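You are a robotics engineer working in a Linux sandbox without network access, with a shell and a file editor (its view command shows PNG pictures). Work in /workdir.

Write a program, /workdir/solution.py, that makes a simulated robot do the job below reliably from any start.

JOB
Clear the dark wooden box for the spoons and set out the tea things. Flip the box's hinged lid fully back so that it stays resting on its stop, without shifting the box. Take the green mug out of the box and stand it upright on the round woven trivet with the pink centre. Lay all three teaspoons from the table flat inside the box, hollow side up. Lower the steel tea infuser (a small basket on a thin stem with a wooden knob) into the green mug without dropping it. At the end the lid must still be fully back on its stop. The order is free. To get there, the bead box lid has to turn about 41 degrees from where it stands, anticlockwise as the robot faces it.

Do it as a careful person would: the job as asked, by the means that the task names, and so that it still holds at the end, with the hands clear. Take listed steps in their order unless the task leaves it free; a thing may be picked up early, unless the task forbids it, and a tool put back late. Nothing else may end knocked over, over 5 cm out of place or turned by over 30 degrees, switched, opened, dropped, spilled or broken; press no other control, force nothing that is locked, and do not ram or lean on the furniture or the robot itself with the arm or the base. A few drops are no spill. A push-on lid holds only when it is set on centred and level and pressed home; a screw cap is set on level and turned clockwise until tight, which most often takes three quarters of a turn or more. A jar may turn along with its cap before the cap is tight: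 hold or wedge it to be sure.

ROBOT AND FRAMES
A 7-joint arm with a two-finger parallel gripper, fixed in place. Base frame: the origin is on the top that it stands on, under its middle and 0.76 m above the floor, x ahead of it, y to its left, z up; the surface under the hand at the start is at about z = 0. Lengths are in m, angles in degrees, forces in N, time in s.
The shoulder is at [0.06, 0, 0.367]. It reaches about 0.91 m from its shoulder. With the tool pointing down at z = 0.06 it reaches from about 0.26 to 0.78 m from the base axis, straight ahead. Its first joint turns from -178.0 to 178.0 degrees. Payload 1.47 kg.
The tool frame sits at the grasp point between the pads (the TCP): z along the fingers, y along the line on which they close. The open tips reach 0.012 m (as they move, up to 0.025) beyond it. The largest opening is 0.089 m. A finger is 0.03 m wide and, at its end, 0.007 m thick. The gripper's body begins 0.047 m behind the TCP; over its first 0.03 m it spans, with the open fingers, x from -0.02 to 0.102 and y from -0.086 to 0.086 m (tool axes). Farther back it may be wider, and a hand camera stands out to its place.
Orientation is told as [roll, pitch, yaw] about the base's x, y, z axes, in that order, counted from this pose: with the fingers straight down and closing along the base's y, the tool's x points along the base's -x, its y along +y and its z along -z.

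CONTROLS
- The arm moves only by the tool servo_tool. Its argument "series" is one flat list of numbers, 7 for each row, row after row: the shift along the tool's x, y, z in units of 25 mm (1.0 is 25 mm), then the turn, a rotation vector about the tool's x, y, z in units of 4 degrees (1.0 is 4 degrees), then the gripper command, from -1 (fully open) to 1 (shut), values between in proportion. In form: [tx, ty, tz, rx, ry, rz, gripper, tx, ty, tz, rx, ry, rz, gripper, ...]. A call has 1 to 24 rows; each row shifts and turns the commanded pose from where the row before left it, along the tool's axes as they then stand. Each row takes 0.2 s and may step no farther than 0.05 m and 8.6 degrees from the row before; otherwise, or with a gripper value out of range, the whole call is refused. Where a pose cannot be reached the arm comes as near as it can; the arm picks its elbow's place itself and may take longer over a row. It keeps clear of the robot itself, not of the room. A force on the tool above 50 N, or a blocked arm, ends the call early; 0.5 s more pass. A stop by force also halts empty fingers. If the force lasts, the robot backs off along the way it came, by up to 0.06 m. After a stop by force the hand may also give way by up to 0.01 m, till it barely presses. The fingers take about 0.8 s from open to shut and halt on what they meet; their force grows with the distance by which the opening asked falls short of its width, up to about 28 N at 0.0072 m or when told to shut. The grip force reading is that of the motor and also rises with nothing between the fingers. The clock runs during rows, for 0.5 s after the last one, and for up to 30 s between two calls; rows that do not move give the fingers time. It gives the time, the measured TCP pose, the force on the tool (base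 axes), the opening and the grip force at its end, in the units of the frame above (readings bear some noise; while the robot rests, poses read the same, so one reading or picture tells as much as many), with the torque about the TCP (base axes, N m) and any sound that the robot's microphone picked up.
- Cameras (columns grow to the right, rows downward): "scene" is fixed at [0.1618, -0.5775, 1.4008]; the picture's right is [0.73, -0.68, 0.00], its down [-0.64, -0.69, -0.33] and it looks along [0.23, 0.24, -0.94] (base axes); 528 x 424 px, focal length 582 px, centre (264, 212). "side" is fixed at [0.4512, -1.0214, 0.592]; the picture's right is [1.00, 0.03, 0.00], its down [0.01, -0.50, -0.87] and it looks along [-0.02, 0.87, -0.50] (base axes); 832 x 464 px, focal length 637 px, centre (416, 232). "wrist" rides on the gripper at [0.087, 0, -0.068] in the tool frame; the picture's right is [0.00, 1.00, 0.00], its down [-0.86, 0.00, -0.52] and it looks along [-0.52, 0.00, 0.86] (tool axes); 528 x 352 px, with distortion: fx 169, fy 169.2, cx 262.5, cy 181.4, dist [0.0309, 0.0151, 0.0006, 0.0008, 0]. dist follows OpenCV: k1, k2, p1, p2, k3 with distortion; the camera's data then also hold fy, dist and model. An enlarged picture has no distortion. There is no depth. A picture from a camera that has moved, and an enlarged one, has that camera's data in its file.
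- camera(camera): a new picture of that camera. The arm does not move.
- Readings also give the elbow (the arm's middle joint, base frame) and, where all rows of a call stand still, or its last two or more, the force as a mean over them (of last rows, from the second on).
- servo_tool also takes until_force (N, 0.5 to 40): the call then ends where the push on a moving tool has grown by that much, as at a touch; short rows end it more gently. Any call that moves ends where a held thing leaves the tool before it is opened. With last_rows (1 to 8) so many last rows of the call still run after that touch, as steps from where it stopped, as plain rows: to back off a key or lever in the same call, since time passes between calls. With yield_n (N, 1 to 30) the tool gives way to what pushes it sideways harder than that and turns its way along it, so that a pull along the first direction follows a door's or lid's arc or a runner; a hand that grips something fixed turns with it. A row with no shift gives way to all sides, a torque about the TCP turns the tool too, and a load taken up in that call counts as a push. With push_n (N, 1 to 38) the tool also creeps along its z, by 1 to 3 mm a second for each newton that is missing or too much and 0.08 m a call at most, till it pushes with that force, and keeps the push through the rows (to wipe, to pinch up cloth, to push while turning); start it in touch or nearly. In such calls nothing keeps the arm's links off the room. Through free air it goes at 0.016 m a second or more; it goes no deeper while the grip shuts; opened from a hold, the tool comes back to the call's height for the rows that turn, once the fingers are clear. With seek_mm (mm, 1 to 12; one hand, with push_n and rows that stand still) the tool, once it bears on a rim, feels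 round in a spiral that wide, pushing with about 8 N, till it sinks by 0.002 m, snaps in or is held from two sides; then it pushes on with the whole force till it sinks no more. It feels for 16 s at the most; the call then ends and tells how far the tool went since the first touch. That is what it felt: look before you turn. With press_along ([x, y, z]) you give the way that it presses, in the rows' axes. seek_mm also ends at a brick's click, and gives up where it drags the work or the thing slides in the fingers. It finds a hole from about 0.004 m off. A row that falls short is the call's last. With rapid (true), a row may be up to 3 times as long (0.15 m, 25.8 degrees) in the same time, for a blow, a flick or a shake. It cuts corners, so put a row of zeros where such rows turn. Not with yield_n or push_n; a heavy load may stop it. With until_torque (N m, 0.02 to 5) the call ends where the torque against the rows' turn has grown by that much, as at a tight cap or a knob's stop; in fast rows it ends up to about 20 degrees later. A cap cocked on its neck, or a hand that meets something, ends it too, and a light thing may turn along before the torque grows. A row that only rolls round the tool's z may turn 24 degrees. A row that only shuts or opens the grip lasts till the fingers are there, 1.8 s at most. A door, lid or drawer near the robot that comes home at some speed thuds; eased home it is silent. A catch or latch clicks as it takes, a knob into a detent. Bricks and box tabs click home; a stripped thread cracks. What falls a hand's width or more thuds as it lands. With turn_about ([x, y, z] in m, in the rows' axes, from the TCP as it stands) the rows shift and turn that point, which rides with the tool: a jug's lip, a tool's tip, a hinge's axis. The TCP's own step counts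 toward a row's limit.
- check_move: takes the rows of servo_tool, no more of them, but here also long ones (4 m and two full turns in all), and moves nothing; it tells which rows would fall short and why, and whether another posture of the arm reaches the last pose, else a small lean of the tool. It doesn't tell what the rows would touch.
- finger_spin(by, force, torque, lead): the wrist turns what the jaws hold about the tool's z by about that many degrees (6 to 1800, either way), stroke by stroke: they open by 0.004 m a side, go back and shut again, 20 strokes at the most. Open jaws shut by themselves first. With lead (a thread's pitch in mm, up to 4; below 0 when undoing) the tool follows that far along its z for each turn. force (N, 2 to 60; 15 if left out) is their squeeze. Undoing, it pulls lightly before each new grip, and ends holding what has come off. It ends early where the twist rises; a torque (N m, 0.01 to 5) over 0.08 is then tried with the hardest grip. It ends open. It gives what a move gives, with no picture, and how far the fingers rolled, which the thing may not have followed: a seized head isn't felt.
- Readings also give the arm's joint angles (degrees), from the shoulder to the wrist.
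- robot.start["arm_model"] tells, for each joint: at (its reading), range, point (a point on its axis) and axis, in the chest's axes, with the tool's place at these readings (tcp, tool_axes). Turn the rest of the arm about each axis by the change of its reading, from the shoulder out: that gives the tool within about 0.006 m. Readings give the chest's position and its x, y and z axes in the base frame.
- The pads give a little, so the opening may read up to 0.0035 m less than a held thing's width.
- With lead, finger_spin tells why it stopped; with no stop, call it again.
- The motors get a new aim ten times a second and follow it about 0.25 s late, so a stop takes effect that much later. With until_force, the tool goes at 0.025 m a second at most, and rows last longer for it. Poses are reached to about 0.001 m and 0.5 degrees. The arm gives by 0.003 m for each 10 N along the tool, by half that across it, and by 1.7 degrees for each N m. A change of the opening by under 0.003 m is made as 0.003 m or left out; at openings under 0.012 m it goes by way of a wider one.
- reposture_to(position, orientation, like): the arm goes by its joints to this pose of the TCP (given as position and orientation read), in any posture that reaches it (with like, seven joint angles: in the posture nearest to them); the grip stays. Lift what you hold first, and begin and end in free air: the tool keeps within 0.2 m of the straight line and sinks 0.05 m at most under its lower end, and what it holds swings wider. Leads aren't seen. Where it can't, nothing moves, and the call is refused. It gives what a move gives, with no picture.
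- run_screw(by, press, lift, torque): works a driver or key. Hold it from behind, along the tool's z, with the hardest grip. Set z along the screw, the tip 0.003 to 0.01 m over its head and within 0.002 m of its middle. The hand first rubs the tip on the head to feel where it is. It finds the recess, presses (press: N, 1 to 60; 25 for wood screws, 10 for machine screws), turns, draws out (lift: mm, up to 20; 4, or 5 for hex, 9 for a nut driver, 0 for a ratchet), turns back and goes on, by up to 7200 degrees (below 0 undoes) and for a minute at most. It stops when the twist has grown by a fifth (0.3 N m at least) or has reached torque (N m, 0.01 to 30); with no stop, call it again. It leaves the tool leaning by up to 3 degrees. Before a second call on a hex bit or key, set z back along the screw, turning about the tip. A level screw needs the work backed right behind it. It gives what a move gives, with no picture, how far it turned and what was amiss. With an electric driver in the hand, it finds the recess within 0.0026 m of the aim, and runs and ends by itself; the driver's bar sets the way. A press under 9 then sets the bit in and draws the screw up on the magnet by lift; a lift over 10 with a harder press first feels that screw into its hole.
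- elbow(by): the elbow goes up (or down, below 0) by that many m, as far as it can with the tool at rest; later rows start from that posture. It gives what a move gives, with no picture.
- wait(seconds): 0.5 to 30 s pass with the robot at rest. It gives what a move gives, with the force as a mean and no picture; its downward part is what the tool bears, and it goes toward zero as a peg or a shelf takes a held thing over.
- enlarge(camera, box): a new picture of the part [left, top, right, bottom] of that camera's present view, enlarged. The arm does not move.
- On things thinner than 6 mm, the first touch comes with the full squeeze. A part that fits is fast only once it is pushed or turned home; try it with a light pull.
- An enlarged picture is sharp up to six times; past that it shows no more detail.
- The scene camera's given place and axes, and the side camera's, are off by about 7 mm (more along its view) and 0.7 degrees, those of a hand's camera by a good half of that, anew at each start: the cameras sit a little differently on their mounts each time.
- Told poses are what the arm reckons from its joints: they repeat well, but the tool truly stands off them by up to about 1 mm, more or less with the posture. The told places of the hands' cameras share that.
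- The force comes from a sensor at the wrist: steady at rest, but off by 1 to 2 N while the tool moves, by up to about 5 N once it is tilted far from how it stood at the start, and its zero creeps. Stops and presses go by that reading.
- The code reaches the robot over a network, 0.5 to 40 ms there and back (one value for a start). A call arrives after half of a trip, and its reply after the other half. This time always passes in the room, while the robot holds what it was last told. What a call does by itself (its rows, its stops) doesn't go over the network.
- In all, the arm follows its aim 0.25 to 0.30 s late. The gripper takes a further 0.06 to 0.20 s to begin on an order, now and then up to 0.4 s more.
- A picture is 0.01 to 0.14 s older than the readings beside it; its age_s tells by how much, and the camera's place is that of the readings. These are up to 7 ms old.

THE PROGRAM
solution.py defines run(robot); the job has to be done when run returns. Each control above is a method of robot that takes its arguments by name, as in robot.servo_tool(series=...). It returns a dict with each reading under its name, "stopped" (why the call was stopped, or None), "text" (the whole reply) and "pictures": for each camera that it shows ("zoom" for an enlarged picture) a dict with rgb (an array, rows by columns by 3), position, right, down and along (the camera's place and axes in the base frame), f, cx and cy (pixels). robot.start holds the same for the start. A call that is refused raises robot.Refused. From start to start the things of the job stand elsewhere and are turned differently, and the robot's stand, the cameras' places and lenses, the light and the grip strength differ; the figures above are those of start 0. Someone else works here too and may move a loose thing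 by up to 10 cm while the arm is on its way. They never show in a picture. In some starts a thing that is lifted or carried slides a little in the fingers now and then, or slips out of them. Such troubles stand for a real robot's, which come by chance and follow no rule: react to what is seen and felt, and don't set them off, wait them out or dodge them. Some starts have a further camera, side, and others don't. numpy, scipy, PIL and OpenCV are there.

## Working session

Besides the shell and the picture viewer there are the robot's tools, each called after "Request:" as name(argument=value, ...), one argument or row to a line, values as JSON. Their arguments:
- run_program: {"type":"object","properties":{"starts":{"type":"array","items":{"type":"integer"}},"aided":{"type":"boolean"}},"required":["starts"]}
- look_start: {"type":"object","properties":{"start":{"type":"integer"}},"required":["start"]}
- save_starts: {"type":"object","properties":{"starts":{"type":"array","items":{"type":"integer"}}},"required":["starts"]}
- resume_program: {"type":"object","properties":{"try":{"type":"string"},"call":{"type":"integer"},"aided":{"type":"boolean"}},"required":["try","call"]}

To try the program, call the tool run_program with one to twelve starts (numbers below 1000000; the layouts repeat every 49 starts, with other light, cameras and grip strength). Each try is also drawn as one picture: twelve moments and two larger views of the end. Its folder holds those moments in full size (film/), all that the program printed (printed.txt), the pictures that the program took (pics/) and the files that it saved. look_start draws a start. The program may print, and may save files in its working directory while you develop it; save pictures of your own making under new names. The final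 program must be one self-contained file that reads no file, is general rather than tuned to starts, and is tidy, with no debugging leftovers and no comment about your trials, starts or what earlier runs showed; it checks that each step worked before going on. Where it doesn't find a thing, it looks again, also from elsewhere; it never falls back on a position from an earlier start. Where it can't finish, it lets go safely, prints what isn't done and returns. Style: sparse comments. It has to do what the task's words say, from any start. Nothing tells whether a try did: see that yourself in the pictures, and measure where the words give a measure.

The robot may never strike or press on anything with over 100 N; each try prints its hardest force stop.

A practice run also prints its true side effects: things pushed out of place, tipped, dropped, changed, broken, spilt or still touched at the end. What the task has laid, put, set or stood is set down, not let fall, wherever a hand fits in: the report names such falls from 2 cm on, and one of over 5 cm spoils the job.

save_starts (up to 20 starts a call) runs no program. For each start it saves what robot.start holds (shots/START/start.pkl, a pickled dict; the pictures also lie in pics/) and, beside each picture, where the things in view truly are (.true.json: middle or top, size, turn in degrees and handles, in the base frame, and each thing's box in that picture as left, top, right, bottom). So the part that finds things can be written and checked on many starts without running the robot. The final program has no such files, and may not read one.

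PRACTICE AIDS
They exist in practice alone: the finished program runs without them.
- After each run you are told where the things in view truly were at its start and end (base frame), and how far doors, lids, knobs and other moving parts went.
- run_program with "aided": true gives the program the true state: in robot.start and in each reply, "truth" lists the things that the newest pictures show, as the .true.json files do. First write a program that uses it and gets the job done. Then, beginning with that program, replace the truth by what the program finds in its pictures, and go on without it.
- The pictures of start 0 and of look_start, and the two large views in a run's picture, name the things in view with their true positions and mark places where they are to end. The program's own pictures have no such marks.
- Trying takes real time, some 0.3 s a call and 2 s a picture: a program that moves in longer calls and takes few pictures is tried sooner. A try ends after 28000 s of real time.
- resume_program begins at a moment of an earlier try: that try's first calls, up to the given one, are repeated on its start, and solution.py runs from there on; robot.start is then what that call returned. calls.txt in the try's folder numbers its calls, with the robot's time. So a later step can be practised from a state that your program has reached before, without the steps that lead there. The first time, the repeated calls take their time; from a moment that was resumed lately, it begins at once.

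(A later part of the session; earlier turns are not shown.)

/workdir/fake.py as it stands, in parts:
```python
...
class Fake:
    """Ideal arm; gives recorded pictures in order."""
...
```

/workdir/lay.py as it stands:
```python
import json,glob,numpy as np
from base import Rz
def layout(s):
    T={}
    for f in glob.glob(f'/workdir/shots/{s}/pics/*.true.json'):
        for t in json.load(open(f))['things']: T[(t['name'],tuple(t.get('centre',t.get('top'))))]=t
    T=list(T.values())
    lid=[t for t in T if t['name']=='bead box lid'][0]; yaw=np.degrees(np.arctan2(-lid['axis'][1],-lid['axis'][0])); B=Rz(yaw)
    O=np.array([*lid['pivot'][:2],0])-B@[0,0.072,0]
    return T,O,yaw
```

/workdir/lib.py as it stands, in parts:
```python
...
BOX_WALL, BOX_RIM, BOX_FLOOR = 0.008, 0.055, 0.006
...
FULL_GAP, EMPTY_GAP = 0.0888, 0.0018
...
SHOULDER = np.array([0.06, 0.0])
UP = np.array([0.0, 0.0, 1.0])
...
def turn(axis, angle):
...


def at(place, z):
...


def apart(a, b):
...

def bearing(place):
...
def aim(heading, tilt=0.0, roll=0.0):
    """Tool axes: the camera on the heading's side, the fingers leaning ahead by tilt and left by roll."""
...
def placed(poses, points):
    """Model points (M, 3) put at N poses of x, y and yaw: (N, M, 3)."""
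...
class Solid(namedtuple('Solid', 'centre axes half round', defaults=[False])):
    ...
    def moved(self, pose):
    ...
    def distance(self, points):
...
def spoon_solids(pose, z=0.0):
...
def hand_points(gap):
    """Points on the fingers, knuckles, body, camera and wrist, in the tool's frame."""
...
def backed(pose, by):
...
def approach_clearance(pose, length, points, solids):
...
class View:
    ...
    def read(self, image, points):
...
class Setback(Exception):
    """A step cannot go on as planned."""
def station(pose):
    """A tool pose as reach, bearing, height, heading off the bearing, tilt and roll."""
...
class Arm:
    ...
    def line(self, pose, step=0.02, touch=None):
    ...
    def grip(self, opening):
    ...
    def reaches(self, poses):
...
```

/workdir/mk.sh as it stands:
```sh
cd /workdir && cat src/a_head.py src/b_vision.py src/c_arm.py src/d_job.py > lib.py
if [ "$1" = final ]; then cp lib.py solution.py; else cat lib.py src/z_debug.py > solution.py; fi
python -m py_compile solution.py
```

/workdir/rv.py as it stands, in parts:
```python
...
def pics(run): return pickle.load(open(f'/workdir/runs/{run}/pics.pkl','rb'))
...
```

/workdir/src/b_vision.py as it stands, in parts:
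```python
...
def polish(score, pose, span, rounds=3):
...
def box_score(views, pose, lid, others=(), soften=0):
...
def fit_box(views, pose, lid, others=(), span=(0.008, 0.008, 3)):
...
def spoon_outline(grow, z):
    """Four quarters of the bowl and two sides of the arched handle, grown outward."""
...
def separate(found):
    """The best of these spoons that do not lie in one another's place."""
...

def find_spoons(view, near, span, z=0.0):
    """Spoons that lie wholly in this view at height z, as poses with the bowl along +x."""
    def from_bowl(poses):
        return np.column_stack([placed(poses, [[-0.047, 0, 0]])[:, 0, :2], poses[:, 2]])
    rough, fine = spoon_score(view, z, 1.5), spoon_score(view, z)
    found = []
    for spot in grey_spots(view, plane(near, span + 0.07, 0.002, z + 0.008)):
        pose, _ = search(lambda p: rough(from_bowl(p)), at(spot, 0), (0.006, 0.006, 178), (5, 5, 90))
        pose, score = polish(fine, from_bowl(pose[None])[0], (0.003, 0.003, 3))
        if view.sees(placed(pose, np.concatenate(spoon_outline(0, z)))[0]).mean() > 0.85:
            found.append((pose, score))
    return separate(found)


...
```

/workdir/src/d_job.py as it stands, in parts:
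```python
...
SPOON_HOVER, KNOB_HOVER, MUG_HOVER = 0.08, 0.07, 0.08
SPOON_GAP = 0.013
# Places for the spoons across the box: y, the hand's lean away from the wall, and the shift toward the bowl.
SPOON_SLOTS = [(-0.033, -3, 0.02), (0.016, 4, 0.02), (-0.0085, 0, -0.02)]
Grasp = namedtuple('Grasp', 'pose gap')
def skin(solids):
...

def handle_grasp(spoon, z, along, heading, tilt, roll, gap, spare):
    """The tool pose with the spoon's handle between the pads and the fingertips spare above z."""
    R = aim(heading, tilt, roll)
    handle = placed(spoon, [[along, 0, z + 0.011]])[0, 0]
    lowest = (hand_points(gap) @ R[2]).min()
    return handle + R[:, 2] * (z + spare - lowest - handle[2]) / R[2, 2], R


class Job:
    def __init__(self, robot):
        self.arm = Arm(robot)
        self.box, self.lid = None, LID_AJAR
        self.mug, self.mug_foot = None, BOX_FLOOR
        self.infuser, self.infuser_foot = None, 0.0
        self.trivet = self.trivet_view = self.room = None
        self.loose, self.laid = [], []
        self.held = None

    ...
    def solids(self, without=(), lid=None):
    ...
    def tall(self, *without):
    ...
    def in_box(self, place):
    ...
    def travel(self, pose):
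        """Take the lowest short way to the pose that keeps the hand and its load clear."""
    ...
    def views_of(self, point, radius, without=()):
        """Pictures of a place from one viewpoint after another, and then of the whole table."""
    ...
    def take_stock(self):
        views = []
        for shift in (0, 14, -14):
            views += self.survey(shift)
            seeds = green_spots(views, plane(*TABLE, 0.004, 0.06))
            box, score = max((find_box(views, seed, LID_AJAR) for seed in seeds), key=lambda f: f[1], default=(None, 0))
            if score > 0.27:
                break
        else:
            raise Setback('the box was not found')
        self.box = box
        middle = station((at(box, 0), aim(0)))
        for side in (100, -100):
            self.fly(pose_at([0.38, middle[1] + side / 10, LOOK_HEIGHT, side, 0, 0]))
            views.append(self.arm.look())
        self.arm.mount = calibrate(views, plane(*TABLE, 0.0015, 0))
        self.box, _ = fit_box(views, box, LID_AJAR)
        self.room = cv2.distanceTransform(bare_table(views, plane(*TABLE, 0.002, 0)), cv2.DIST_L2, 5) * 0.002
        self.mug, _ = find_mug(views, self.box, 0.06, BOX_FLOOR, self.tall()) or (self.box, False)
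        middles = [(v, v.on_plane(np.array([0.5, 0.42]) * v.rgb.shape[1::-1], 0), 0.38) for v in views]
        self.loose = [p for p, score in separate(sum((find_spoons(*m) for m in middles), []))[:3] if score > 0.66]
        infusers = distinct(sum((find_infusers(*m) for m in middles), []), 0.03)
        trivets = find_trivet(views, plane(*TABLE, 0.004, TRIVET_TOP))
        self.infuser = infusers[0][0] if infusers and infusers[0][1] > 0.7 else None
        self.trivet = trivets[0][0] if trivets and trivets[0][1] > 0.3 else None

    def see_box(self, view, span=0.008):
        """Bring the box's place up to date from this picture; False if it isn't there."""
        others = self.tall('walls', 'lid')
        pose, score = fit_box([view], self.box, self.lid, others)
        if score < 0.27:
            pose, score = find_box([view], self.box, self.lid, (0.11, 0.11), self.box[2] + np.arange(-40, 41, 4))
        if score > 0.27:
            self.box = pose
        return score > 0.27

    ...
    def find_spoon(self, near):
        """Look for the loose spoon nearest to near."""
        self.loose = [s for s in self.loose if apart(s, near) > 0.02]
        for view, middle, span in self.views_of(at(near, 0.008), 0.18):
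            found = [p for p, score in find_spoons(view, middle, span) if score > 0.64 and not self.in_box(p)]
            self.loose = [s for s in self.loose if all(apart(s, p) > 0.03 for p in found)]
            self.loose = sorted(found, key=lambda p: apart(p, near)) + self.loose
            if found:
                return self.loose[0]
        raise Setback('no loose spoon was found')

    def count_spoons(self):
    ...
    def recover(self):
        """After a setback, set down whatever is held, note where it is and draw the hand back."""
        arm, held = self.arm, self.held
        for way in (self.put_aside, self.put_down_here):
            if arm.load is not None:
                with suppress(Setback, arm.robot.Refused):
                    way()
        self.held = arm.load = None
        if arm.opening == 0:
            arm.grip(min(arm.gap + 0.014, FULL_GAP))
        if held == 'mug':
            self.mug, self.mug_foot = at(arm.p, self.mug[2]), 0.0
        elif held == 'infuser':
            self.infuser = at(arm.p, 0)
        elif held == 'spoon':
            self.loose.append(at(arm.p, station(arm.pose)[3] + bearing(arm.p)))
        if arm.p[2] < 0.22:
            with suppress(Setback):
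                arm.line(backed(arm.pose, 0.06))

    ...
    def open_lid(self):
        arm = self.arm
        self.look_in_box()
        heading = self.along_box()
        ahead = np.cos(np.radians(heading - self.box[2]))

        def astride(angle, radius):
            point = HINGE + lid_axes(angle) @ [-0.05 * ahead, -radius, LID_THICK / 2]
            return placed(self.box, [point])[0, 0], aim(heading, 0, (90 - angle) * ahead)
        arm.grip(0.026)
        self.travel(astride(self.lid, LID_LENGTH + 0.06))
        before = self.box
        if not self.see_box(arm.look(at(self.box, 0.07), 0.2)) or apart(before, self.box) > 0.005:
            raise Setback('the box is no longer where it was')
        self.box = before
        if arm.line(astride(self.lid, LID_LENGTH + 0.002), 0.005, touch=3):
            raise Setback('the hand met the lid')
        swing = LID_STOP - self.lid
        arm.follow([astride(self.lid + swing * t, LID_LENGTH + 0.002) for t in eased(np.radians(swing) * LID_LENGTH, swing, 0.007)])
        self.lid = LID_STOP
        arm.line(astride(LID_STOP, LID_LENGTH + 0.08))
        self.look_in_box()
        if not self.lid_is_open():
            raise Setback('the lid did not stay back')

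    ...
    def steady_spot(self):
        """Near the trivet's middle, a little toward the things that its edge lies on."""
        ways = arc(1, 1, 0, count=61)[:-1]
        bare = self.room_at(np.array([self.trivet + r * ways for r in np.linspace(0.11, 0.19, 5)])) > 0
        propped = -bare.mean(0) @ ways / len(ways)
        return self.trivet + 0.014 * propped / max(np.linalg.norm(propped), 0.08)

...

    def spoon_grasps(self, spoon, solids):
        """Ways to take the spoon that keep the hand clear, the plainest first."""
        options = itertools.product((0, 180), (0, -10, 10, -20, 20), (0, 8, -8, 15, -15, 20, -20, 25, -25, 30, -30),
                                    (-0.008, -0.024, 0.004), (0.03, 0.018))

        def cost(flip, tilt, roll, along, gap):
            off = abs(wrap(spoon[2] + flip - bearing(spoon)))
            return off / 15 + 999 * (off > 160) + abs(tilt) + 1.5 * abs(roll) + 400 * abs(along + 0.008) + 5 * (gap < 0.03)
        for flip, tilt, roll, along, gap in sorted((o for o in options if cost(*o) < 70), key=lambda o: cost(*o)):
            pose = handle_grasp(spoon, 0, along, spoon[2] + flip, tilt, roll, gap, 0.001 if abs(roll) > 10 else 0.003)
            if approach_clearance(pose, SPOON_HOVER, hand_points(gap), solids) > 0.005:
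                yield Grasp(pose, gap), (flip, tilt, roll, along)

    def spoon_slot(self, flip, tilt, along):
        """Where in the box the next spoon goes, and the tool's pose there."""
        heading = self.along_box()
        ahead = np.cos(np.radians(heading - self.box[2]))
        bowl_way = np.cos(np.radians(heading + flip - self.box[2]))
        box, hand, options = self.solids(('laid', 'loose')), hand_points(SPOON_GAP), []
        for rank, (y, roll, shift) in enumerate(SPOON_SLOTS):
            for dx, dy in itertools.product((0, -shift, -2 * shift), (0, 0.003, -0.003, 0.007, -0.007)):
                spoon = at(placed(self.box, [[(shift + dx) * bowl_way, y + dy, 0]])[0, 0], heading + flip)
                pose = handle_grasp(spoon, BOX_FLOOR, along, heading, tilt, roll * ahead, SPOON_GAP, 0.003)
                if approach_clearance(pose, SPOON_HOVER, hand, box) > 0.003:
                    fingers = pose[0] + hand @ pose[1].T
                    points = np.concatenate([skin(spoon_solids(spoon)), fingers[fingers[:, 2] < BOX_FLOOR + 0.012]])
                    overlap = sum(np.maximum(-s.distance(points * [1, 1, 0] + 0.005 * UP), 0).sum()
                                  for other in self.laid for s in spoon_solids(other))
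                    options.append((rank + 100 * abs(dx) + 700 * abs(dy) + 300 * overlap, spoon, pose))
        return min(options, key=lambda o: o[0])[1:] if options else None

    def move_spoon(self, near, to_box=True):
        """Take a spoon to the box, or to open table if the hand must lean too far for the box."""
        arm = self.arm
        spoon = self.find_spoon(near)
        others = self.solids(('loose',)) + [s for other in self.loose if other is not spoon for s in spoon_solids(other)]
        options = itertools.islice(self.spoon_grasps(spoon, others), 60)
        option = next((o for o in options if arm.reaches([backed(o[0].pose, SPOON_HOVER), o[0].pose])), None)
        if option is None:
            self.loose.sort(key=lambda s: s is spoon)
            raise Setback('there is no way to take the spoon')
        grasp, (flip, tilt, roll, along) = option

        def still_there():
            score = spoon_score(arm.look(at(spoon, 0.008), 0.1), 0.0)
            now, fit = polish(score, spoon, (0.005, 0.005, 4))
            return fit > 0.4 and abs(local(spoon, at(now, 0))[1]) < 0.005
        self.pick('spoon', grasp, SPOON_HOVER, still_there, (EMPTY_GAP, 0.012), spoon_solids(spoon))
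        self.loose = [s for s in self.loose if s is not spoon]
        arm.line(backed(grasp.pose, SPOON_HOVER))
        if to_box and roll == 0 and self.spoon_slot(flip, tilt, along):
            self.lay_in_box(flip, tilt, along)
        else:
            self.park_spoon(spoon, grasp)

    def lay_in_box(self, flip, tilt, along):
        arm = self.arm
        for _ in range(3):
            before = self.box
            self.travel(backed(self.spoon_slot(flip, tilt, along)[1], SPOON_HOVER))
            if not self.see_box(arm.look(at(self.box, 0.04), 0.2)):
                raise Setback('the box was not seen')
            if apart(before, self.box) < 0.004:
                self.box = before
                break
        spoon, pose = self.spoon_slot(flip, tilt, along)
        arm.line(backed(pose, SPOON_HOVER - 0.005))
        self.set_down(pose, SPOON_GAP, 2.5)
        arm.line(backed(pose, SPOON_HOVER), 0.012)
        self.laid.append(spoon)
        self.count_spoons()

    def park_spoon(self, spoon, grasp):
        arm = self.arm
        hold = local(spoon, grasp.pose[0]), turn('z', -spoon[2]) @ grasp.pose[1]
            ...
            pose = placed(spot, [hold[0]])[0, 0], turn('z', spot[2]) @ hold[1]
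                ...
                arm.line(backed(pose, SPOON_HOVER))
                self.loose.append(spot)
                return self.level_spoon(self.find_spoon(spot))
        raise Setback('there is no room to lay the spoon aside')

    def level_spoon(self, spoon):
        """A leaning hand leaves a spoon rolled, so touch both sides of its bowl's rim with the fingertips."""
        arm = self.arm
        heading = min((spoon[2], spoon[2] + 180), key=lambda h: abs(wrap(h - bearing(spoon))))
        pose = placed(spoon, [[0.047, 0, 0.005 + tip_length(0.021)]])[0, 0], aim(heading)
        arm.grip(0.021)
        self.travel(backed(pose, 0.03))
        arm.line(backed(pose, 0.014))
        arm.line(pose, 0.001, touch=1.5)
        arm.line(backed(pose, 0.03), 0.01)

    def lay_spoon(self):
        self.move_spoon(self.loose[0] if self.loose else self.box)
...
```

View /workdir/v/m.png

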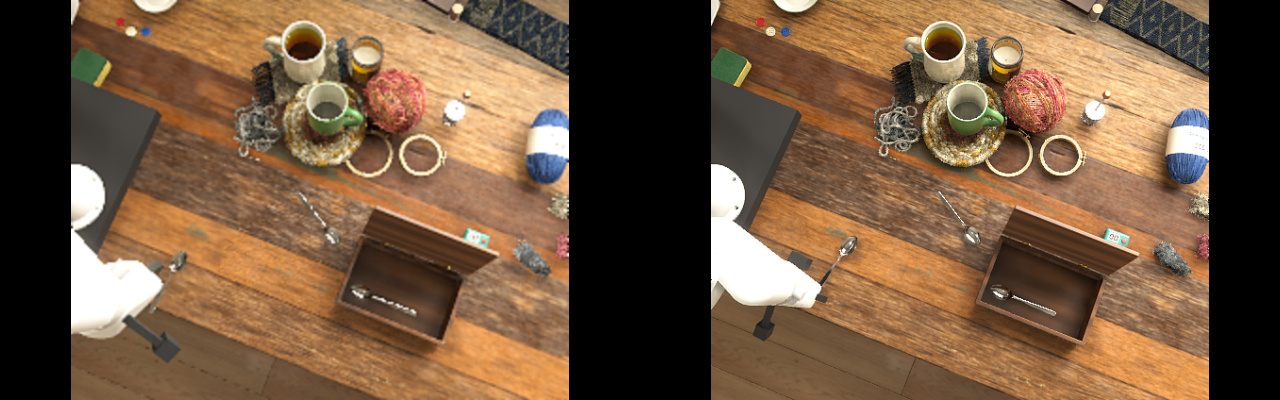

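```bash
cd /workdir && cat > ed.py <<'E'
def edit(path):
    s=open(path).read()
    def rep(a,b):
        nonlocal s
        assert s.count(a)==1,(s.count(a),a)
        s=s.replace(a,b); open(path,'w').write(s)
    return rep
E
python - <<'E'
from ed import edit
rep=edit('src/d_job.py')
rep('''def handle_grasp(spoon, z, along, heading, tilt, roll, gap, spare):
    """The tool pose with the spoon's handle between the pads and the fingertips spare above z."""
    R = aim(heading, tilt, roll)
    handle = placed(spoon, [[along, 0, z + 0.011]])[0, 0]
    lowest = (hand_points(gap) @ R[2]).min()
''','''def handle_grasp(spoon, z, along, heading, tilt, roll, gap):
    """The tool pose with the spoon's handle between the pads; leaning fingers go right down to z."""
    R = aim(heading, tilt, roll)
    handle = placed(spoon, [[along, 0, z + 0.011]])[0, 0]
    lowest, spare = (hand_points(gap) @ R[2]).min(), 0.003 - 0.0002 * min(np.hypot(tilt, roll), 20)
''')
rep('''            pose = handle_grasp(spoon, 0, along, spoon[2] + flip, tilt, roll, gap, 0.001 if abs(roll) > 10 else 0.003)
            if approach_clearance(pose, SPOON_HOVER, hand_points(gap), solids) > 0.005:
''','''            pose = handle_grasp(spoon, 0, along, spoon[2] + flip, tilt, roll, gap)
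            wrist_is_free = apart(backed(pose, 0.25)[0], SHOULDER) > 0.195
            if wrist_is_free and approach_clearance(pose, SPOON_HOVER, hand_points(gap), solids) > 0.005:
''')
rep('''            for dx, dy in itertools.product((0, -shift, -2 * shift), (0, 0.003, -0.003, 0.007, -0.007)):
                spoon = at(placed(self.box, [[(shift + dx) * bowl_way, y + dy, 0]])[0, 0], heading + flip)
                pose = handle_grasp(spoon, BOX_FLOOR, along, heading, tilt, roll * ahead, SPOON_GAP, 0.003)
                if approach_clearance(pose, SPOON_HOVER, hand, box) > 0.003:
                    fingers = pose[0] + hand @ pose[1].T
                    points = np.concatenate([skin(spoon_solids(spoon)), fingers[fingers[:, 2] < BOX_FLOOR + 0.012]])
                    overlap = sum(np.maximum(-s.distance(points * [1, 1, 0] + 0.005 * UP), 0).sum()
                                  for other in self.laid for s in spoon_solids(other))
                    options.append((rank + 100 * abs(dx) + 700 * abs(dy) + 300 * overlap, spoon, pose))
''','''            for x, dy in itertools.product(np.linspace(-0.022, 0.022, 7), (0, 0.003, -0.003, 0.007, -0.007)):
                spoon = at(placed(self.box, [[x * bowl_way, y + dy, 0]])[0, 0], heading + flip)
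                pose = handle_grasp(spoon, BOX_FLOOR, along, heading, tilt, roll * ahead, SPOON_GAP)
                if approach_clearance(pose, SPOON_HOVER, hand, box) > 0.003:
                    fingers = pose[0] + hand @ pose[1].T
                    points = np.concatenate([skin(spoon_solids(spoon)), fingers[fingers[:, 2] < BOX_FLOOR + 0.018]])
                    crowding = sum(np.sum(np.maximum(1 - s.distance(points * [1, 1, 0] + 0.005 * UP) / 0.009, 0) ** 2)
                                   for other in self.laid for s in spoon_solids(other))
                    options.append((rank - 40 * x + 700 * abs(dy) + crowding, spoon, pose))
''')
rep('''for rank, (y, roll, shift) in enumerate(SPOON_SLOTS)''','''for rank, (y, roll) in enumerate(SPOON_SLOTS)''')
rep('''# Places for the spoons across the box: y, the hand's lean away from the wall, and the shift toward the bowl.
SPOON_SLOTS = [(-0.033, -3, 0.02), (0.016, 4, 0.02), (-0.0085, 0, -0.02)]''','''# Places for the spoons across the box: y, and the hand's lean away from the wall.
SPOON_SLOTS = [(-0.034, -3), (0.017, 4), (-0.0085, 0)]''')
rep('0.014 * propped','0.011 * propped')
E
sh mk.sh; cat > t17.py <<'E'
from fake import *
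from lay import layout
F=Fake('009_start40')
def mk(s):
    T,O,yaw=layout(s); j=Job(F); j.box=np.array([*O[:2],yaw])
    j.loose=[np.array([*t['centre'][:2],t['yaw']]) for t in T if t['name']=='teaspoon']
    i=[t for t in T if t['name']=='filled tea infuser']; j.infuser=at(i[0]['centre'],0) if i else None
    return j
if __name__=='__main__':
  for s in range(49):
    j=mk(s); o=[]
    for sp in j.loose:
        r=[]
        for lid in (59,100):
            others=j.solids(('loose',),lid)+[x for q in j.loose if q is not sp for x in spoon_solids(q)]
            g=next(j.spoon_grasps(sp,others),None)
            r.append(None if g is None else (round(station(g[0].pose)[3]),*g[1][1:],g[0].gap))
        if r[0] is None or r[1] is None or any(x[1:]!=(0,0,-0.008,0.03) for x in r): o.append((round(apart(sp,SHOULDER),3),r if r[0]!=r[1] else r[0]))
    if o: print(s,len(j.loose),*o)
E
python t17.py
cat > t18.py <<'E'
from t17 import *
import time
j=mk(0); j.box=np.array([0.7,0.0,0]); j.lid=100; j.infuser=None
for flips in itertools.product((0,180),repeat=3):
  for tilt,along in ((0,-0.008),(0,0.004),(10,-0.024),(-20,-0.008)):
    j.laid=[];o=[];t=time.time()
    for k,f in enumerate(flips):
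        r=j.spoon_slot(f,*((tilt,along) if k==2 else (0,-0.008)))
        if r is None: o.append(None); continue
        j.laid.append(r[0]); o.append((round((r[0][0]-0.7)*1000),round(r[0][1]*1000)))
    print(flips,tilt,along,o,round(time.time()-t,1))
E
python t18.py
```

```text
1 3 (0.397, (-28, 0, 0, 0.004, 0.03))
5 3 (0.545, [(-15, 0, -8, -0.008, 0.03), (-16, 0, -20, -0.008, 0.03)])
10 3 (0.584, (5, 0, 0, -0.008, 0.018)) (0.477, [(-16, 0, 0, -0.008, 0.03), (-16, 0, -8, -0.008, 0.03)])
14 3 (0.187, (24, -10, 0, -0.008, 0.03))
21 3 (0.566, [(-14, 0, -20, -0.008, 0.03), None])
22 3 (0.426, [(-46, 0, 0, 0.004, 0.03), (135, 0, 0, -0.008, 0.03)])
25 3 (0.188, (61, 0, 0, -0.024, 0.03))
32 3 (0.432, [(-20, 10, 0, 0.004, 0.03), (-19, 0, 0, -0.008, 0.03)])
33 3 (0.558, [(-13, 20, 0, -0.024, 0.03), (-14, 0, -30, -0.024, 0.03)])
34 3 (0.166, (70, 0, 8, -0.008, 0.03))
35 3 (0.165, (87, 10, 8, 0.004, 0.03))
36 3 (0.495, [(-89, 0, 15, -0.008, 0.018), (-89, 0, 8, -0.008, 0.03)])
38 3 (0.185, (-30, -10, 0, -0.008, 0.03))
39 3 (0.182, (-1, 0, 0, -0.024, 0.03))
40 3 (0.188, (30, -10, 0, -0.008, 0.03))
41 3 (0.167, (44, -10, 0, -0.008, 0.03)) (0.536, [(156, 0, 0, -0.008, 0.03), (156, -10, 0, -0.024, 0.03)])
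47 3 (0.451, [(21, 10, 0, -0.024, 0.03), (20, 0, 0, -0.008, 0.03)])
48 3 (0.194, (47, 0, 0, 0.004, 0.03)) (0.598, [(-21, 0, -8, -0.008, 0.03), (-22, 0, -20, -0.008, 0.018)])
(0, 0, 0) 0 -0.008 [(22, 17), (22, -31), (-22, -8)] 1.0
(0, 0, 0) 0 0.004 [(22, 17), (22, -31), (-22, -8)] 0.9
(0, 0, 0) 10 -0.024 [(22, 17), (22, -31), (-22, -8)] 0.9
(0, 0, 0) -20 -0.008 [(22, 17), (22, -31), (7, -8)] 0.9
(0, 0, 180) 0 -0.008 [(22, 17), (22, -31), (-22, -8)] 0.9
(0, 0, 180) 0 0.004 [(22, 17), (22, -31), (-22, -8)] 0.9
(0, 0, 180) 10 -0.024 [(22, 17), (22, -31), (-22, -8)] 0.9
(0, 0, 180) -20 -0.008 [(22, 17), (22, -31), (-15, -8)] 0.9
(0, 180, 0) 0 -0.008 [(22, 17), (-22, -31), (-15, -8)] 0.9
(0, 180, 0) 0 0.004 [(22, 17), (-22, -31), (-22, -8)] 0.9
(0, 180, 0) 10 -0.024 [(22, 17), (-22, -31), (-7, -8)] 0.9
(0, 180, 0) -20 -0.008 [(22, 17), (-22, -31), (7, -8)] 0.9
(0, 180, 180) 0 -0.008 [(22, 17), (-22, -31), (15, -8)] 0.9
(0, 180, 180) 0 0.004 [(22, 17), (-22, -31), (22, -8)] 0.9
(0, 180, 180) 10 -0.024 [(22, 17), (-22, -31), (15, -8)] 0.9
(0, 180, 180) -20 -0.008 [(22, 17), (-22, -31), (15, -8)] 0.9
(180, 0, 0) 0 -0.008 [(-22, 17), (22, -31), (-15, -8)] 0.9
(180, 0, 0) 0 0.004 [(-22, 17), (22, -31), (-22, -8)] 0.9
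(180, 0, 0) 10 -0.024 [(-22, 17), (22, -31), (-7, -8)] 0.9
(180, 0, 0) -20 -0.008 [(-22, 17), (22, -31), (7, -6)] 0.9
(180, 0, 180) 0 -0.008 [(-22, 17), (22, -31), (15, -8)] 0.9
(180, 0, 180) 0 0.004 [(-22, 17), (22, -31), (22, -8)] 0.9
(180, 0, 180) 10 -0.024 [(-22, 17), (22, -31), (7, -8)] 0.9
(180, 0, 180) -20 -0.008 [(-22, 17), (22, -31), (15, -8)] 0.9
(180, 180, 0) 0 -0.008 [(-22, 17), (-22, -31), (22, -8)] 0.9
(180, 180, 0) 0 0.004 [(-22, 17), (-22, -31), (22, -8)] 0.9
(180, 180, 0) 10 -0.024 [(-22, 17), (-22, -31), (22, -8)] 0.9
(180, 180, 0) -20 -0.008 [(-22, 17), (-22, -31), (22, -8)] 0.9
(180, 180, 180) 0 -0.008 [(-22, 17), (-22, -31), (22, -8)] 0.9
(180, 180, 180) 0 0.004 [(-22, 17), (-22, -31), (22, -8)] 0.9
(180, 180, 180) 10 -0.024 [(-22, 17), (-22, -31), (22, -8)] 0.9
(180, 180, 180) -20 -0.008 [(-22, 17), (-22, -31), (22, -8)] 0.9
```

```bash
cd /workdir && python - <<'E'
from ed import edit
rep=edit('src/d_job.py')
rep('0.003 - 0.0002 * min(np.hypot(tilt, roll), 20)','np.interp(np.hypot(tilt, roll), [5, 20], [0.003, -0.001])')
rep('[(-0.034, -3), (0.017, 4), (-0.0085, 0)]','[(-0.033, -3), (0.017, 4), (-0.008, 0)]')
E
sh mk.sh; python t18.py | head -4
for d in runs/010* runs/013* runs/009*; do echo -n "$d: "; awk '/> pick/{p=1} p&&/servo_tool 2  /{match($0,/gap [0-9.]+/); g=substr($0,RSTART+4,RLENGTH-4); if(g+0<0.0125){match($0,/\] \[[^]]*\] F/); printf "%s %s | ", g, substr($0,RSTART+2,12); p=0}}' $d/log.txt; echo; done
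```

```text
(0, 0, 0) 0 -0.008 [(22, -33), (22, 17), (-22, -8)] 0.9
(0, 0, 0) 0 0.004 [(22, -33), (22, 17), (-22, -8)] 0.9
(0, 0, 0) 10 -0.024 [(22, -33), (22, 17), (-22, -8)] 0.9
(0, 0, 0) -20 -0.008 [(22, -33), (22, 17), (7, -8)] 0.9
runs/010_start10: 0.0073 [-0.1, -0.2, | 0.0065 [7.7, -0.1,  | 0.0073 [0.3, -0.3,  | 
runs/010_start11: 0.0073 [0.2, -0.2,  | 0.0073 [0.1, 0.3, 1 | 0.0073 [0.0, 0.0, - | 
runs/010_start12: 0.0072 [-0.3, -0.2, | 0.0072 [0.4, -0.2,  | 0.0072 [-0.3, -0.1, | 
runs/010_start2: 0.0072 [-0.1, 0.0,  | 0.0076 [-0.2, 0.4,  | 0.0072 [0.0, 0.2, - | 
runs/010_start21: 0.0032 [19.8, 0.0,  | 0.0076 [-0.2, 0.1,  | 0.0076 [0.0, 0.1, - | 0.0071 [0.1, 0.0, 1 | 
runs/010_start3: 0.0076 [0.2, 0.0, 1 | 0.0071 [-0.2, -0.1, | 0.0076 [-0.1, -0.1, | 
runs/010_start4: 0.0 [0.1, 0.0, - | 0.0071 [0.2, -0.1,  | 0.0075 [-0.1, 0.1,  | 0.0075 [-0.4, -0.1, | 
runs/010_start40: 0.0072 [-0.3, 0.3,  | 0.0076 [0.1, 0.0, - | 0.0072 [-0.3, 0.3,  | 
runs/010_start5: 0.0064 [7.9, -0.4,  | 0.0071 [0.0, 0.0, - | 0.0076 [0.3, -0.1,  | 0.0071 [0.1, -0.1,  | 
runs/010_start6: 0.0 [-0.1, 0.1,  | 0.0073 [-0.3, 0.2,  | 0.0073 [0.2, 0.6, 1 | 0.0073 [0.4, -0.1,  | 
runs/010_start7: 0.0073 [0.1, -0.3,  | 0.0073 [0.2, 0.2, 1 | 0.0 [0.0, 0.0, - | 0.0073 [-0.6, 0.1,  | 
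runs/010_start9: 0.0076 [-0.1, 0.6,  | 0.0072 [-0.2, -0.3, | 0.0072 [0.3, 0.2, 1 | 
runs/013_start13: 0.0077 [-0.3, -0.2, | 0.0073 [0.1, -0.3,  | 0.0077 [-0.2, 0.0,  | 
runs/013_start14: 0.0072 [0.0, -0.3,  | 0.0072 [0.0, 0.0, 5 | 0.0064 [-0.3, -10.0 | 
runs/013_start15: 0.0073 [0.1, 0.0, - | 0.0073 [-0.2, 0.1,  | 0.0073 [-0.3, 0.3,  | 
runs/013_start16: 0.0072 [0.0, -0.1,  | 0.0072 [0.5, -0.1,  | 0.0072 [0.2, 0.2, - | 
runs/013_start17: 0.0072 [0.2, 0.0, 1 | 0.0072 [0.1, 0.1, 1 | 0.0076 [0.0, 0.0, 1 | 
runs/013_start18: 0.0072 [0.0, 0.0, 1 | 0.0 [0.2, 0.1, 8 | 
runs/013_start19: 0.0071 [0.0, 0.0, - | 0.0071 [-0.4, 0.1,  | 0.0071 [-0.1, 0.1,  | 
runs/013_start20: 0.0071 [0.0, 0.0, 1 | 0.0071 [-0.2, 0.1,  | 0.0071 [-0.4, 0.0,  | 
runs/013_start33: 0.0 [-0.5, 20.0, | 0.0 [0.2, 20.3,  | 0.0 [0.0, -0.3,  | 0.0073 [0.4, 0.2, - | 0.0073 [-0.5, 0.1,  | 
runs/013_start41: 0.0072 [0.2, 0.0, - | 
runs/013_start48: 0.0 [8.2, -0.1,  | 0.0072 [-0.3, -0.2, | 0.0076 [-0.3, -0.1, | 0.0072 [0.0, 0.1, - | 0.0072 [0.4, 0.4, - | 
runs/013_start8: 0.0072 [0.4, 0.0, 1 | 0.0072 [0.3, 0.2, 1 | 0.0076 [-0.4, -0.2, | 
runs/009_start1: 0.0067 [0.2, -0.1,  | 0.0071 [-0.1, 0.3,  | 0.0076 [0.4, 0.0, - | 
runs/009_start21: 0.0 [19.9, 0.2,  | 0.0071 [0.0, -0.2,  | 0.0071 [0.3, 0.0, 1 | 0.0071 [0.0, 0.0, - | 0.0071 [0.0, -0.1,  | 
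runs/009_start24: 0.0 [0.0, 0.1, 1 | 0.0072 [0.0, -0.1,  | 0.0072 [-0.1, 0.3,  | 0.0072 [-0.1, 0.0,  | 
runs/009_start35: 0.0073 [0.0, 0.0, 1 | 0.0073 [0.4, -0.2,  | 0.0065 [-8.2, 9.8,  | 
runs/009_start40: 0.0072 [-0.1, 0.5,  | 0.0072 [0.2, -0.3,  | 0.0072 [0.0, 0.3, - | 
runs/009_start47: 0.0068 [-0.1, 10.1, | 0.0072 [0.4, 0.2, - | 0.0072 [0.1, 0.0, - | 0.0072 [0.0, 0.0, - | 
```

```bash
cd /workdir && for r in 010_start4 010_start6 010_start7 013_start48 009_start21 009_start24; do echo "== $r"; n=$(grep -n -m1 '!!' runs/$r/log.txt | cut -d: -f1); head -$n runs/$r/log.txt | grep "find_spoons" | tail -1 | cut -c1-80; head -$n runs/$r/log.txt | grep "servo" | tail -4 | cut -c1-130; tail -n +$n runs/$r/log.txt | grep -m2 "T teaspoon\|!!"; done
```

```text
== 010_start4
 118.0 #79   = find_spoons [[[0.5844, -0.053, -163.1281] 1.014] [[0.5898, 0.1689
 125.9 #84   . servo_tool 15 4 [0.5806, -0.055, 0.0346] [0.1, 0.0, -163.3] F [-0.2, 0.2, 0.1] [-0.03, -0.03, -0.02] gap 0.0303 q [
 127.3 #85   . servo_tool 4 4 [0.5804, -0.0535, 0.0283] [0.1, 0.0, -163.3] F [-0.1, 0.3, -0.1] [-0.05, -0.01, 0.0] gap 0.0303 q [-
 128.6 #86   . servo_tool 2  [0.5803, -0.0536, 0.0282] [0.1, 0.0, -162.8] F [-0.1, 0.4, 0.1] [-0.06, -0.01, 0.0] gap 0.0 q [-8.0, 
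 130.0 #87   . servo_tool 2  [0.5803, -0.0536, 0.0281] [0.1, 0.0, -162.8] F [0.2, 0.1, 0.1] [-0.02, 0.01, -0.01] gap 0.0299 q [-8.
 130.0 #87 !! the grip missed
 137.4 #93   T teaspoon (0.5, -0.06, 0.007) -162.0 5  [-0.001, 0.015]
== 010_start6
 151.7 #102   = find_spoons [[[0.4859, -0.1, -168.8719] 1.044] [[0.4415, 0.1017,
 159.6 #107   . servo_tool 15 4 [0.4947, -0.0988, 0.0356] [-0.1, 0.1, -168.9] F [-0.3, 0.4, -0.2] [-0.06, -0.05, 0.01] gap 0.0297 
 160.9 #108   . servo_tool 4 4 [0.4932, -0.0983, 0.0279] [-0.1, 0.1, -168.9] F [-0.1, 0.2, -0.2] [-0.03, -0.01, -0.01] gap 0.0297 
 162.2 #109   . servo_tool 2  [0.4931, -0.0983, 0.0278] [-0.1, 0.1, -168.9] F [-0.3, 0.3, -0.2] [-0.05, -0.04, -0.01] gap 0.0 q [-
 163.8 #110   . servo_tool 2  [0.4932, -0.0983, 0.0278] [-0.1, 0.1, -168.9] F [-0.1, 0.3, -0.1] [-0.05, -0.01, -0.01] gap 0.0301 q
 163.8 #110 !! the grip missed
 171.1 #116   T teaspoon (0.579, -0.088, 0.007) -176.0 13  [-0.003, 0.018]
== 010_start7
 195.3 #128   = find_spoons [[[0.2963, 0.0786, -90.0] 0.948] [[0.089, 0.0003, 89
 204.7 #133   . servo_tool 15 4 [0.2964, 0.0871, 0.0329] [0.0, 0.0, -90.0] F [-0.1, -0.3, 0.1] [0.03, -0.02, 0.0] gap 0.0305 q [17
 205.9 #134   . servo_tool 3 4 [0.2965, 0.0861, 0.0283] [0.0, 0.0, -90.0] F [0.1, -0.3, 0.0] [0.04, 0.01, -0.01] gap 0.0305 q [17.
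 207.2 #135   . servo_tool 2  [0.2965, 0.0861, 0.0283] [0.0, 0.0, -90.0] F [0.0, -0.2, 0.0] [0.03, 0.01, -0.01] gap 0.0 q [17.0, 2
 208.8 #136   . servo_tool 2  [0.2958, 0.0865, 0.0283] [0.2, 0.3, -90.0] F [-0.2, -0.4, -0.1] [0.05, -0.04, -0.01] gap 0.03 q [16.
 208.8 #136 !! the grip missed
 217.2 #142   T teaspoon (0.272, 0.007, 0.007) -92.0 0  [0.0, 0.014]
== 013_start48
  54.8 #39   = find_spoons [[[0.6263, 0.1988, 179.1281] 0.934] [[0.4873, 0.336, 
  63.0 #44   . servo_tool 15 4 [0.6345, 0.2022, 0.0371] [8.0, 0.3, 179.2] F [-0.1, 0.5, -0.1] [-0.08, -0.01, 0.01] gap 0.0295 q [2
  64.4 #45   . servo_tool 4 4 [0.6345, 0.2016, 0.0314] [8.2, -0.1, 179.2] F [-0.1, 0.5, 0.1] [-0.08, -0.02, 0.0] gap 0.0295 q [25.
  65.8 #46   . servo_tool 2  [0.6344, 0.2016, 0.0314] [8.2, -0.1, 179.2] F [0.0, 0.5, -0.1] [-0.08, -0.01, 0.01] gap 0.0 q [25.7, 
  67.1 #47   . servo_tool 2  [0.6344, 0.2016, 0.0313] [8.2, -0.1, 179.2] F [-0.1, 0.6, -0.1] [-0.09, -0.02, 0.0] gap 0.03 q [25.7,
  67.1 #47 !! the grip missed
  75.2 #53   T teaspoon (0.589, 0.235, 0.007) 175.0 18  [-0.004, 0.019]
== 009_start21
  53.0 #39   = find_spoons [[[0.602, 0.172, -172.5] 0.751] [[0.4874, 0.2397, 175
  61.4 #44   . servo_tool 15 4 [0.609, 0.1822, 0.0377] [20.3, -0.2, -172.5] F [0.7, -0.4, 0.0] [0.05, 0.1, -0.03] gap 0.0304 q [31
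  62.5 #45   . servo_tool 3 4 [0.6076, 0.1807, 0.0316] [19.9, 0.2, -172.4] F [0.2, -0.1, 0.2] [0.04, 0.03, -0.02] gap 0.0304 q [31
  63.8 #46   . servo_tool 2  [0.6076, 0.1807, 0.0316] [19.9, 0.2, -172.4] F [0.2, -0.2, 0.1] [0.04, 0.03, -0.02] gap 0.0 q [31.0, 
  65.1 #47   . servo_tool 2  [0.6076, 0.1807, 0.0315] [19.9, 0.2, -172.4] F [0.4, 0.0, 0.3] [0.02, 0.06, -0.02] gap 0.03 q [31.0, 
  65.1 #47 !! the grip missed
  73.3 #53   T teaspoon (0.615, 0.239, 0.007) -176.0 18  [-0.004, 0.019]
== 009_start24
 120.8 #77   = find_spoons [[[0.3378, -0.478, 123.5] 1.023] [[0.4173, -0.3755, -
 128.8 #82   . servo_tool 15 4 [0.3425, -0.4838, 0.0343] [0.0, 0.1, 123.4] F [0.3, -0.2, 0.0] [0.02, 0.05, 0.02] gap 0.03 q [-58.1
 130.2 #83   . servo_tool 4 4 [0.3429, -0.4846, 0.0285] [0.0, 0.1, 123.4] F [0.0, 0.0, 0.4] [0.03, 0.03, 0.0] gap 0.03 q [-58.1, 4
 131.5 #84   . servo_tool 2  [0.3425, -0.4844, 0.028] [0.0, 0.1, 123.4] F [0.5, -0.2, 0.2] [0.03, 0.07, -0.01] gap 0.0 q [-58.1, 4
 132.9 #85   . servo_tool 2  [0.3425, -0.4846, 0.0283] [0.0, 0.1, 123.4] F [0.2, -0.4, 0.8] [0.02, 0.02, -0.01] gap 0.03 q [-58.1,
 132.9 #85 !! the grip missed
 140.0 #91   T teaspoon (0.322, -0.407, 0.007) 120.0 0  [0.0, 0.014]
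```

```bash
cd /workdir && python - <<'E'
from ed import edit
rep=edit('src/b_vision.py')
rep('def find_spoons(view, near, span, z=0.0):','def find_spoons(view, near, span, z=0.0, solids=()):')
rep('np.concatenate(spoon_outline(0, z)))[0]).mean() > 0.85','np.concatenate(spoon_outline(0, z)))[0], solids).mean() > 0.8')
rep=edit('src/d_job.py')
rep('''        self.loose, self.laid = [], []
''','''        self.loose, self.undisturbed, self.laid = [], [], []
        self.spoon_bar = 0.64
''')
rep('''        self.loose = [p for p, score in separate(sum((find_spoons(*m) for m in middles), []))[:3] if score > 0.66]
''','''        spoons = separate(sum((find_spoons(*m, 0.0, self.tall()) for m in middles), []))
        self.loose = self.undisturbed = [p for p, score in spoons[:3] if score > self.spoon_bar]
''')
rep('''        """Bring the box's place up to date from this picture; False if it isn't there."""
        others = self.tall('walls', 'lid')
''','''        """Whether the box shows in this picture; its place is brought up to date if it has moved."""
        others = self.tall('walls', 'lid')
        _, unmoved = polish(box_score([view], self.box, self.lid, others), self.box, (0.002, 0.002, 0.7))
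''')
rep('def see_box(self, view, span=0.008):','def see_box(self, view):')
rep('''        if score > 0.27:
            self.box = pose
        return score > 0.27
''','''        if score > max(0.27, 1.3 * unmoved):
            self.box = pose
        return score > 0.27
''')
rep('''            raise Setback('the box is no longer where it was')
        self.box = before
''','''            raise Setback('the box is no longer where it was')
''')
rep('''            if apart(before, self.box) < 0.004:
                self.box = before
                break
''','''            if self.box is before:
                break
''')
rep("or apart(before, self.box) > 0.005:","or self.box is not before:")
rep('''        self.loose = [s for s in self.loose if apart(s, near) > 0.02]
        for view, middle, span in self.views_of(at(near, 0.008), 0.18):
            found = [p for p, score in find_spoons(view, middle, span) if score > 0.64 and not self.in_box(p)]
            self.loose = [s for s in self.loose if all(apart(s, p) > 0.03 for p in found)]
            self.loose = sorted(found, key=lambda p: apart(p, near)) + self.loose
            if found:
                return self.loose[0]
        raise Setback('no loose spoon was found')
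''','''        self.loose = sorted(self.loose, key=lambda s: apart(s, near) < 0.02)
        for view, middle, span in self.views_of(at(near, 0.008), 0.18):
            found = [p for p, score in find_spoons(view, middle, span, 0.0, self.tall())
                     if score > (0.52 if apart(p, near) < 0.015 else self.spoon_bar) and not self.in_box(p)]
            unseen = [s for s in self.loose if all(apart(s, p) > 0.03 for p in found)]
            self.loose = (sorted(found, key=lambda p: apart(p, near)) + unseen)[:max(3 - len(self.laid), 1)]
            if found:
                return self.loose[0]
        self.spoon_bar = max(self.spoon_bar - 0.05, 0.52)
        raise Setback('no loose spoon was found')
''')
rep('''        spoon = self.find_spoon(near)
        others = self.solids(('loose',)) + [s for other in self.loose if other is not spoon for s in spoon_solids(other)]
        options = itertools.islice(self.spoon_grasps(spoon, others), 60)
''','''        spoon = self.find_spoon(near)
        if all(apart(spoon, s) > 0.01 for s in self.undisturbed) and self.level_spoon(spoon):
            spoon = self.find_spoon(spoon)
        self.undisturbed = [s for s in self.undisturbed if apart(spoon, s) > 0.01]
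        options = itertools.islice(self.spoon_grasps(spoon, self.solids_about(spoon)), 60)
''')
rep('''            self.loose.sort(key=lambda s: s is spoon)
''','''            self.loose = sorted(self.loose, key=lambda s: s is spoon)
''')
rep('''            self.loose.append(at(arm.p, station(arm.pose)[3] + bearing(arm.p)))
''','''            self.loose = [at(arm.p, station(arm.pose)[3] + bearing(arm.p))] + self.loose
''')
rep('''    def spoon_grasps(self, spoon, solids):''','''    def solids_about(self, spoon):
        return self.solids(('loose',)) + [s for other in self.loose if other is not spoon for s in spoon_solids(other)]

    def spoon_grasps(self, spoon, solids):''')
rep('(EMPTY_GAP, 0.012)','(0.0045, 0.012)')
rep('''                self.loose.append(spot)
                return self.level_spoon(self.find_spoon(spot))
''','''                self.loose = [spot] + self.loose
                return self.find_spoon(spot)
''')
rep('''        """A leaning hand leaves a spoon rolled, so touch both sides of its bowl's rim with the fingertips."""
''','''        """A spoon that was moved may lie rolled, so touch both sides of its bowl's rim, if there is room."""
''')
rep('''        arm.grip(0.021)
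        self.travel(backed(pose, 0.03))
''','''        if apart(pose[0], SHOULDER) < 0.2 or not arm.reaches([pose]) or \\
                approach_clearance(pose, 0.03, hand_points(0.021), self.solids_about(spoon)) < 0.005:
            return False
        arm.grip(0.021)
        self.travel(backed(pose, 0.03))
''')
rep('''        arm.line(backed(pose, 0.03), 0.01)
''','''        arm.line(backed(pose, 0.03), 0.01)
        return True
''')
E
sh mk.sh
cat > t19.py <<'E'
from rv import *
# see_box ratio when the box is where we think, and when our estimate is off
for run in sorted(glob.glob('runs/013*'))[:8]:
    run=run[5:]; P=pics(run); L=open(f'runs/{run}/log.txt').read().split('\n')
    box=[l for l in L if '= fit_box' in l]; 
    i=[k for k,l in enumerate(L) if '= calibrate' in l][0]
    box=np.array(eval([l for l in L[i:] if '= fit_box' in l][0].split('fit_box [')[1].split(']')[0]+']'))
    ks=[int(L[k-1].split()[-1]) for k,l in enumerate(L) if '= fit_box' in l and 'look' in L[k-1] and k>i]
    o=[]
    for k in ks:
        v=view(P[k]); lid=59 if k<14 and False else max((59,100),key=lambda a:box_score([v],box,a)(box[None])[0])
        r=[]
        for d in ((0,0,0),(0,0.006,0),(0.012,0,0)):
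            b=box+turn('z',box[2])@d
            _,u=polish(box_score([v],b,lid),b,(0.002,0.002,0.7)); p,s=fit_box([v],b,lid); r.append(f'{s/u:.2f}')
        o.append('/'.join(r))
    print(run,*o)
E
python t19.py
```

```text
013_start13 1.00/1.35/1.08 1.01/1.37/1.05 0.99/1.47/1.00 1.00/1.29/0.86
013_start14 0.99/1.46/1.07 0.96/1.05/1.07 1.00/1.01/1.08 0.99/1.06/0.99 1.01/1.21/1.03 0.96/1.13/0.96
013_start15 1.00/1.38/1.08 1.00/1.05/1.23 0.99/1.21/1.06 1.00/1.10/1.47
013_start16 1.00/1.19/1.12 1.00/1.28/1.05 1.02/1.09/1.11 0.99/1.51/1.11
013_start17 0.99/1.01/1.05 1.00/1.06/1.01 1.00/1.12/1.55 1.00/1.08/1.54
013_start18 1.00/1.30/1.08 1.00/1.09/1.10
013_start19 1.00/1.11/1.08 0.99/1.22/1.06 1.00/1.27/1.02 1.00/1.09/1.49
013_start20 1.01/1.00/1.14 0.99/1.23/1.03 1.00/1.05/1.02 1.00/1.07/1.12
```

```bash
cd /workdir && sed -i 's/1.3 \* unmoved/1.1 * unmoved/' src/d_job.py && sh mk.sh
```

```text
(no output)
```

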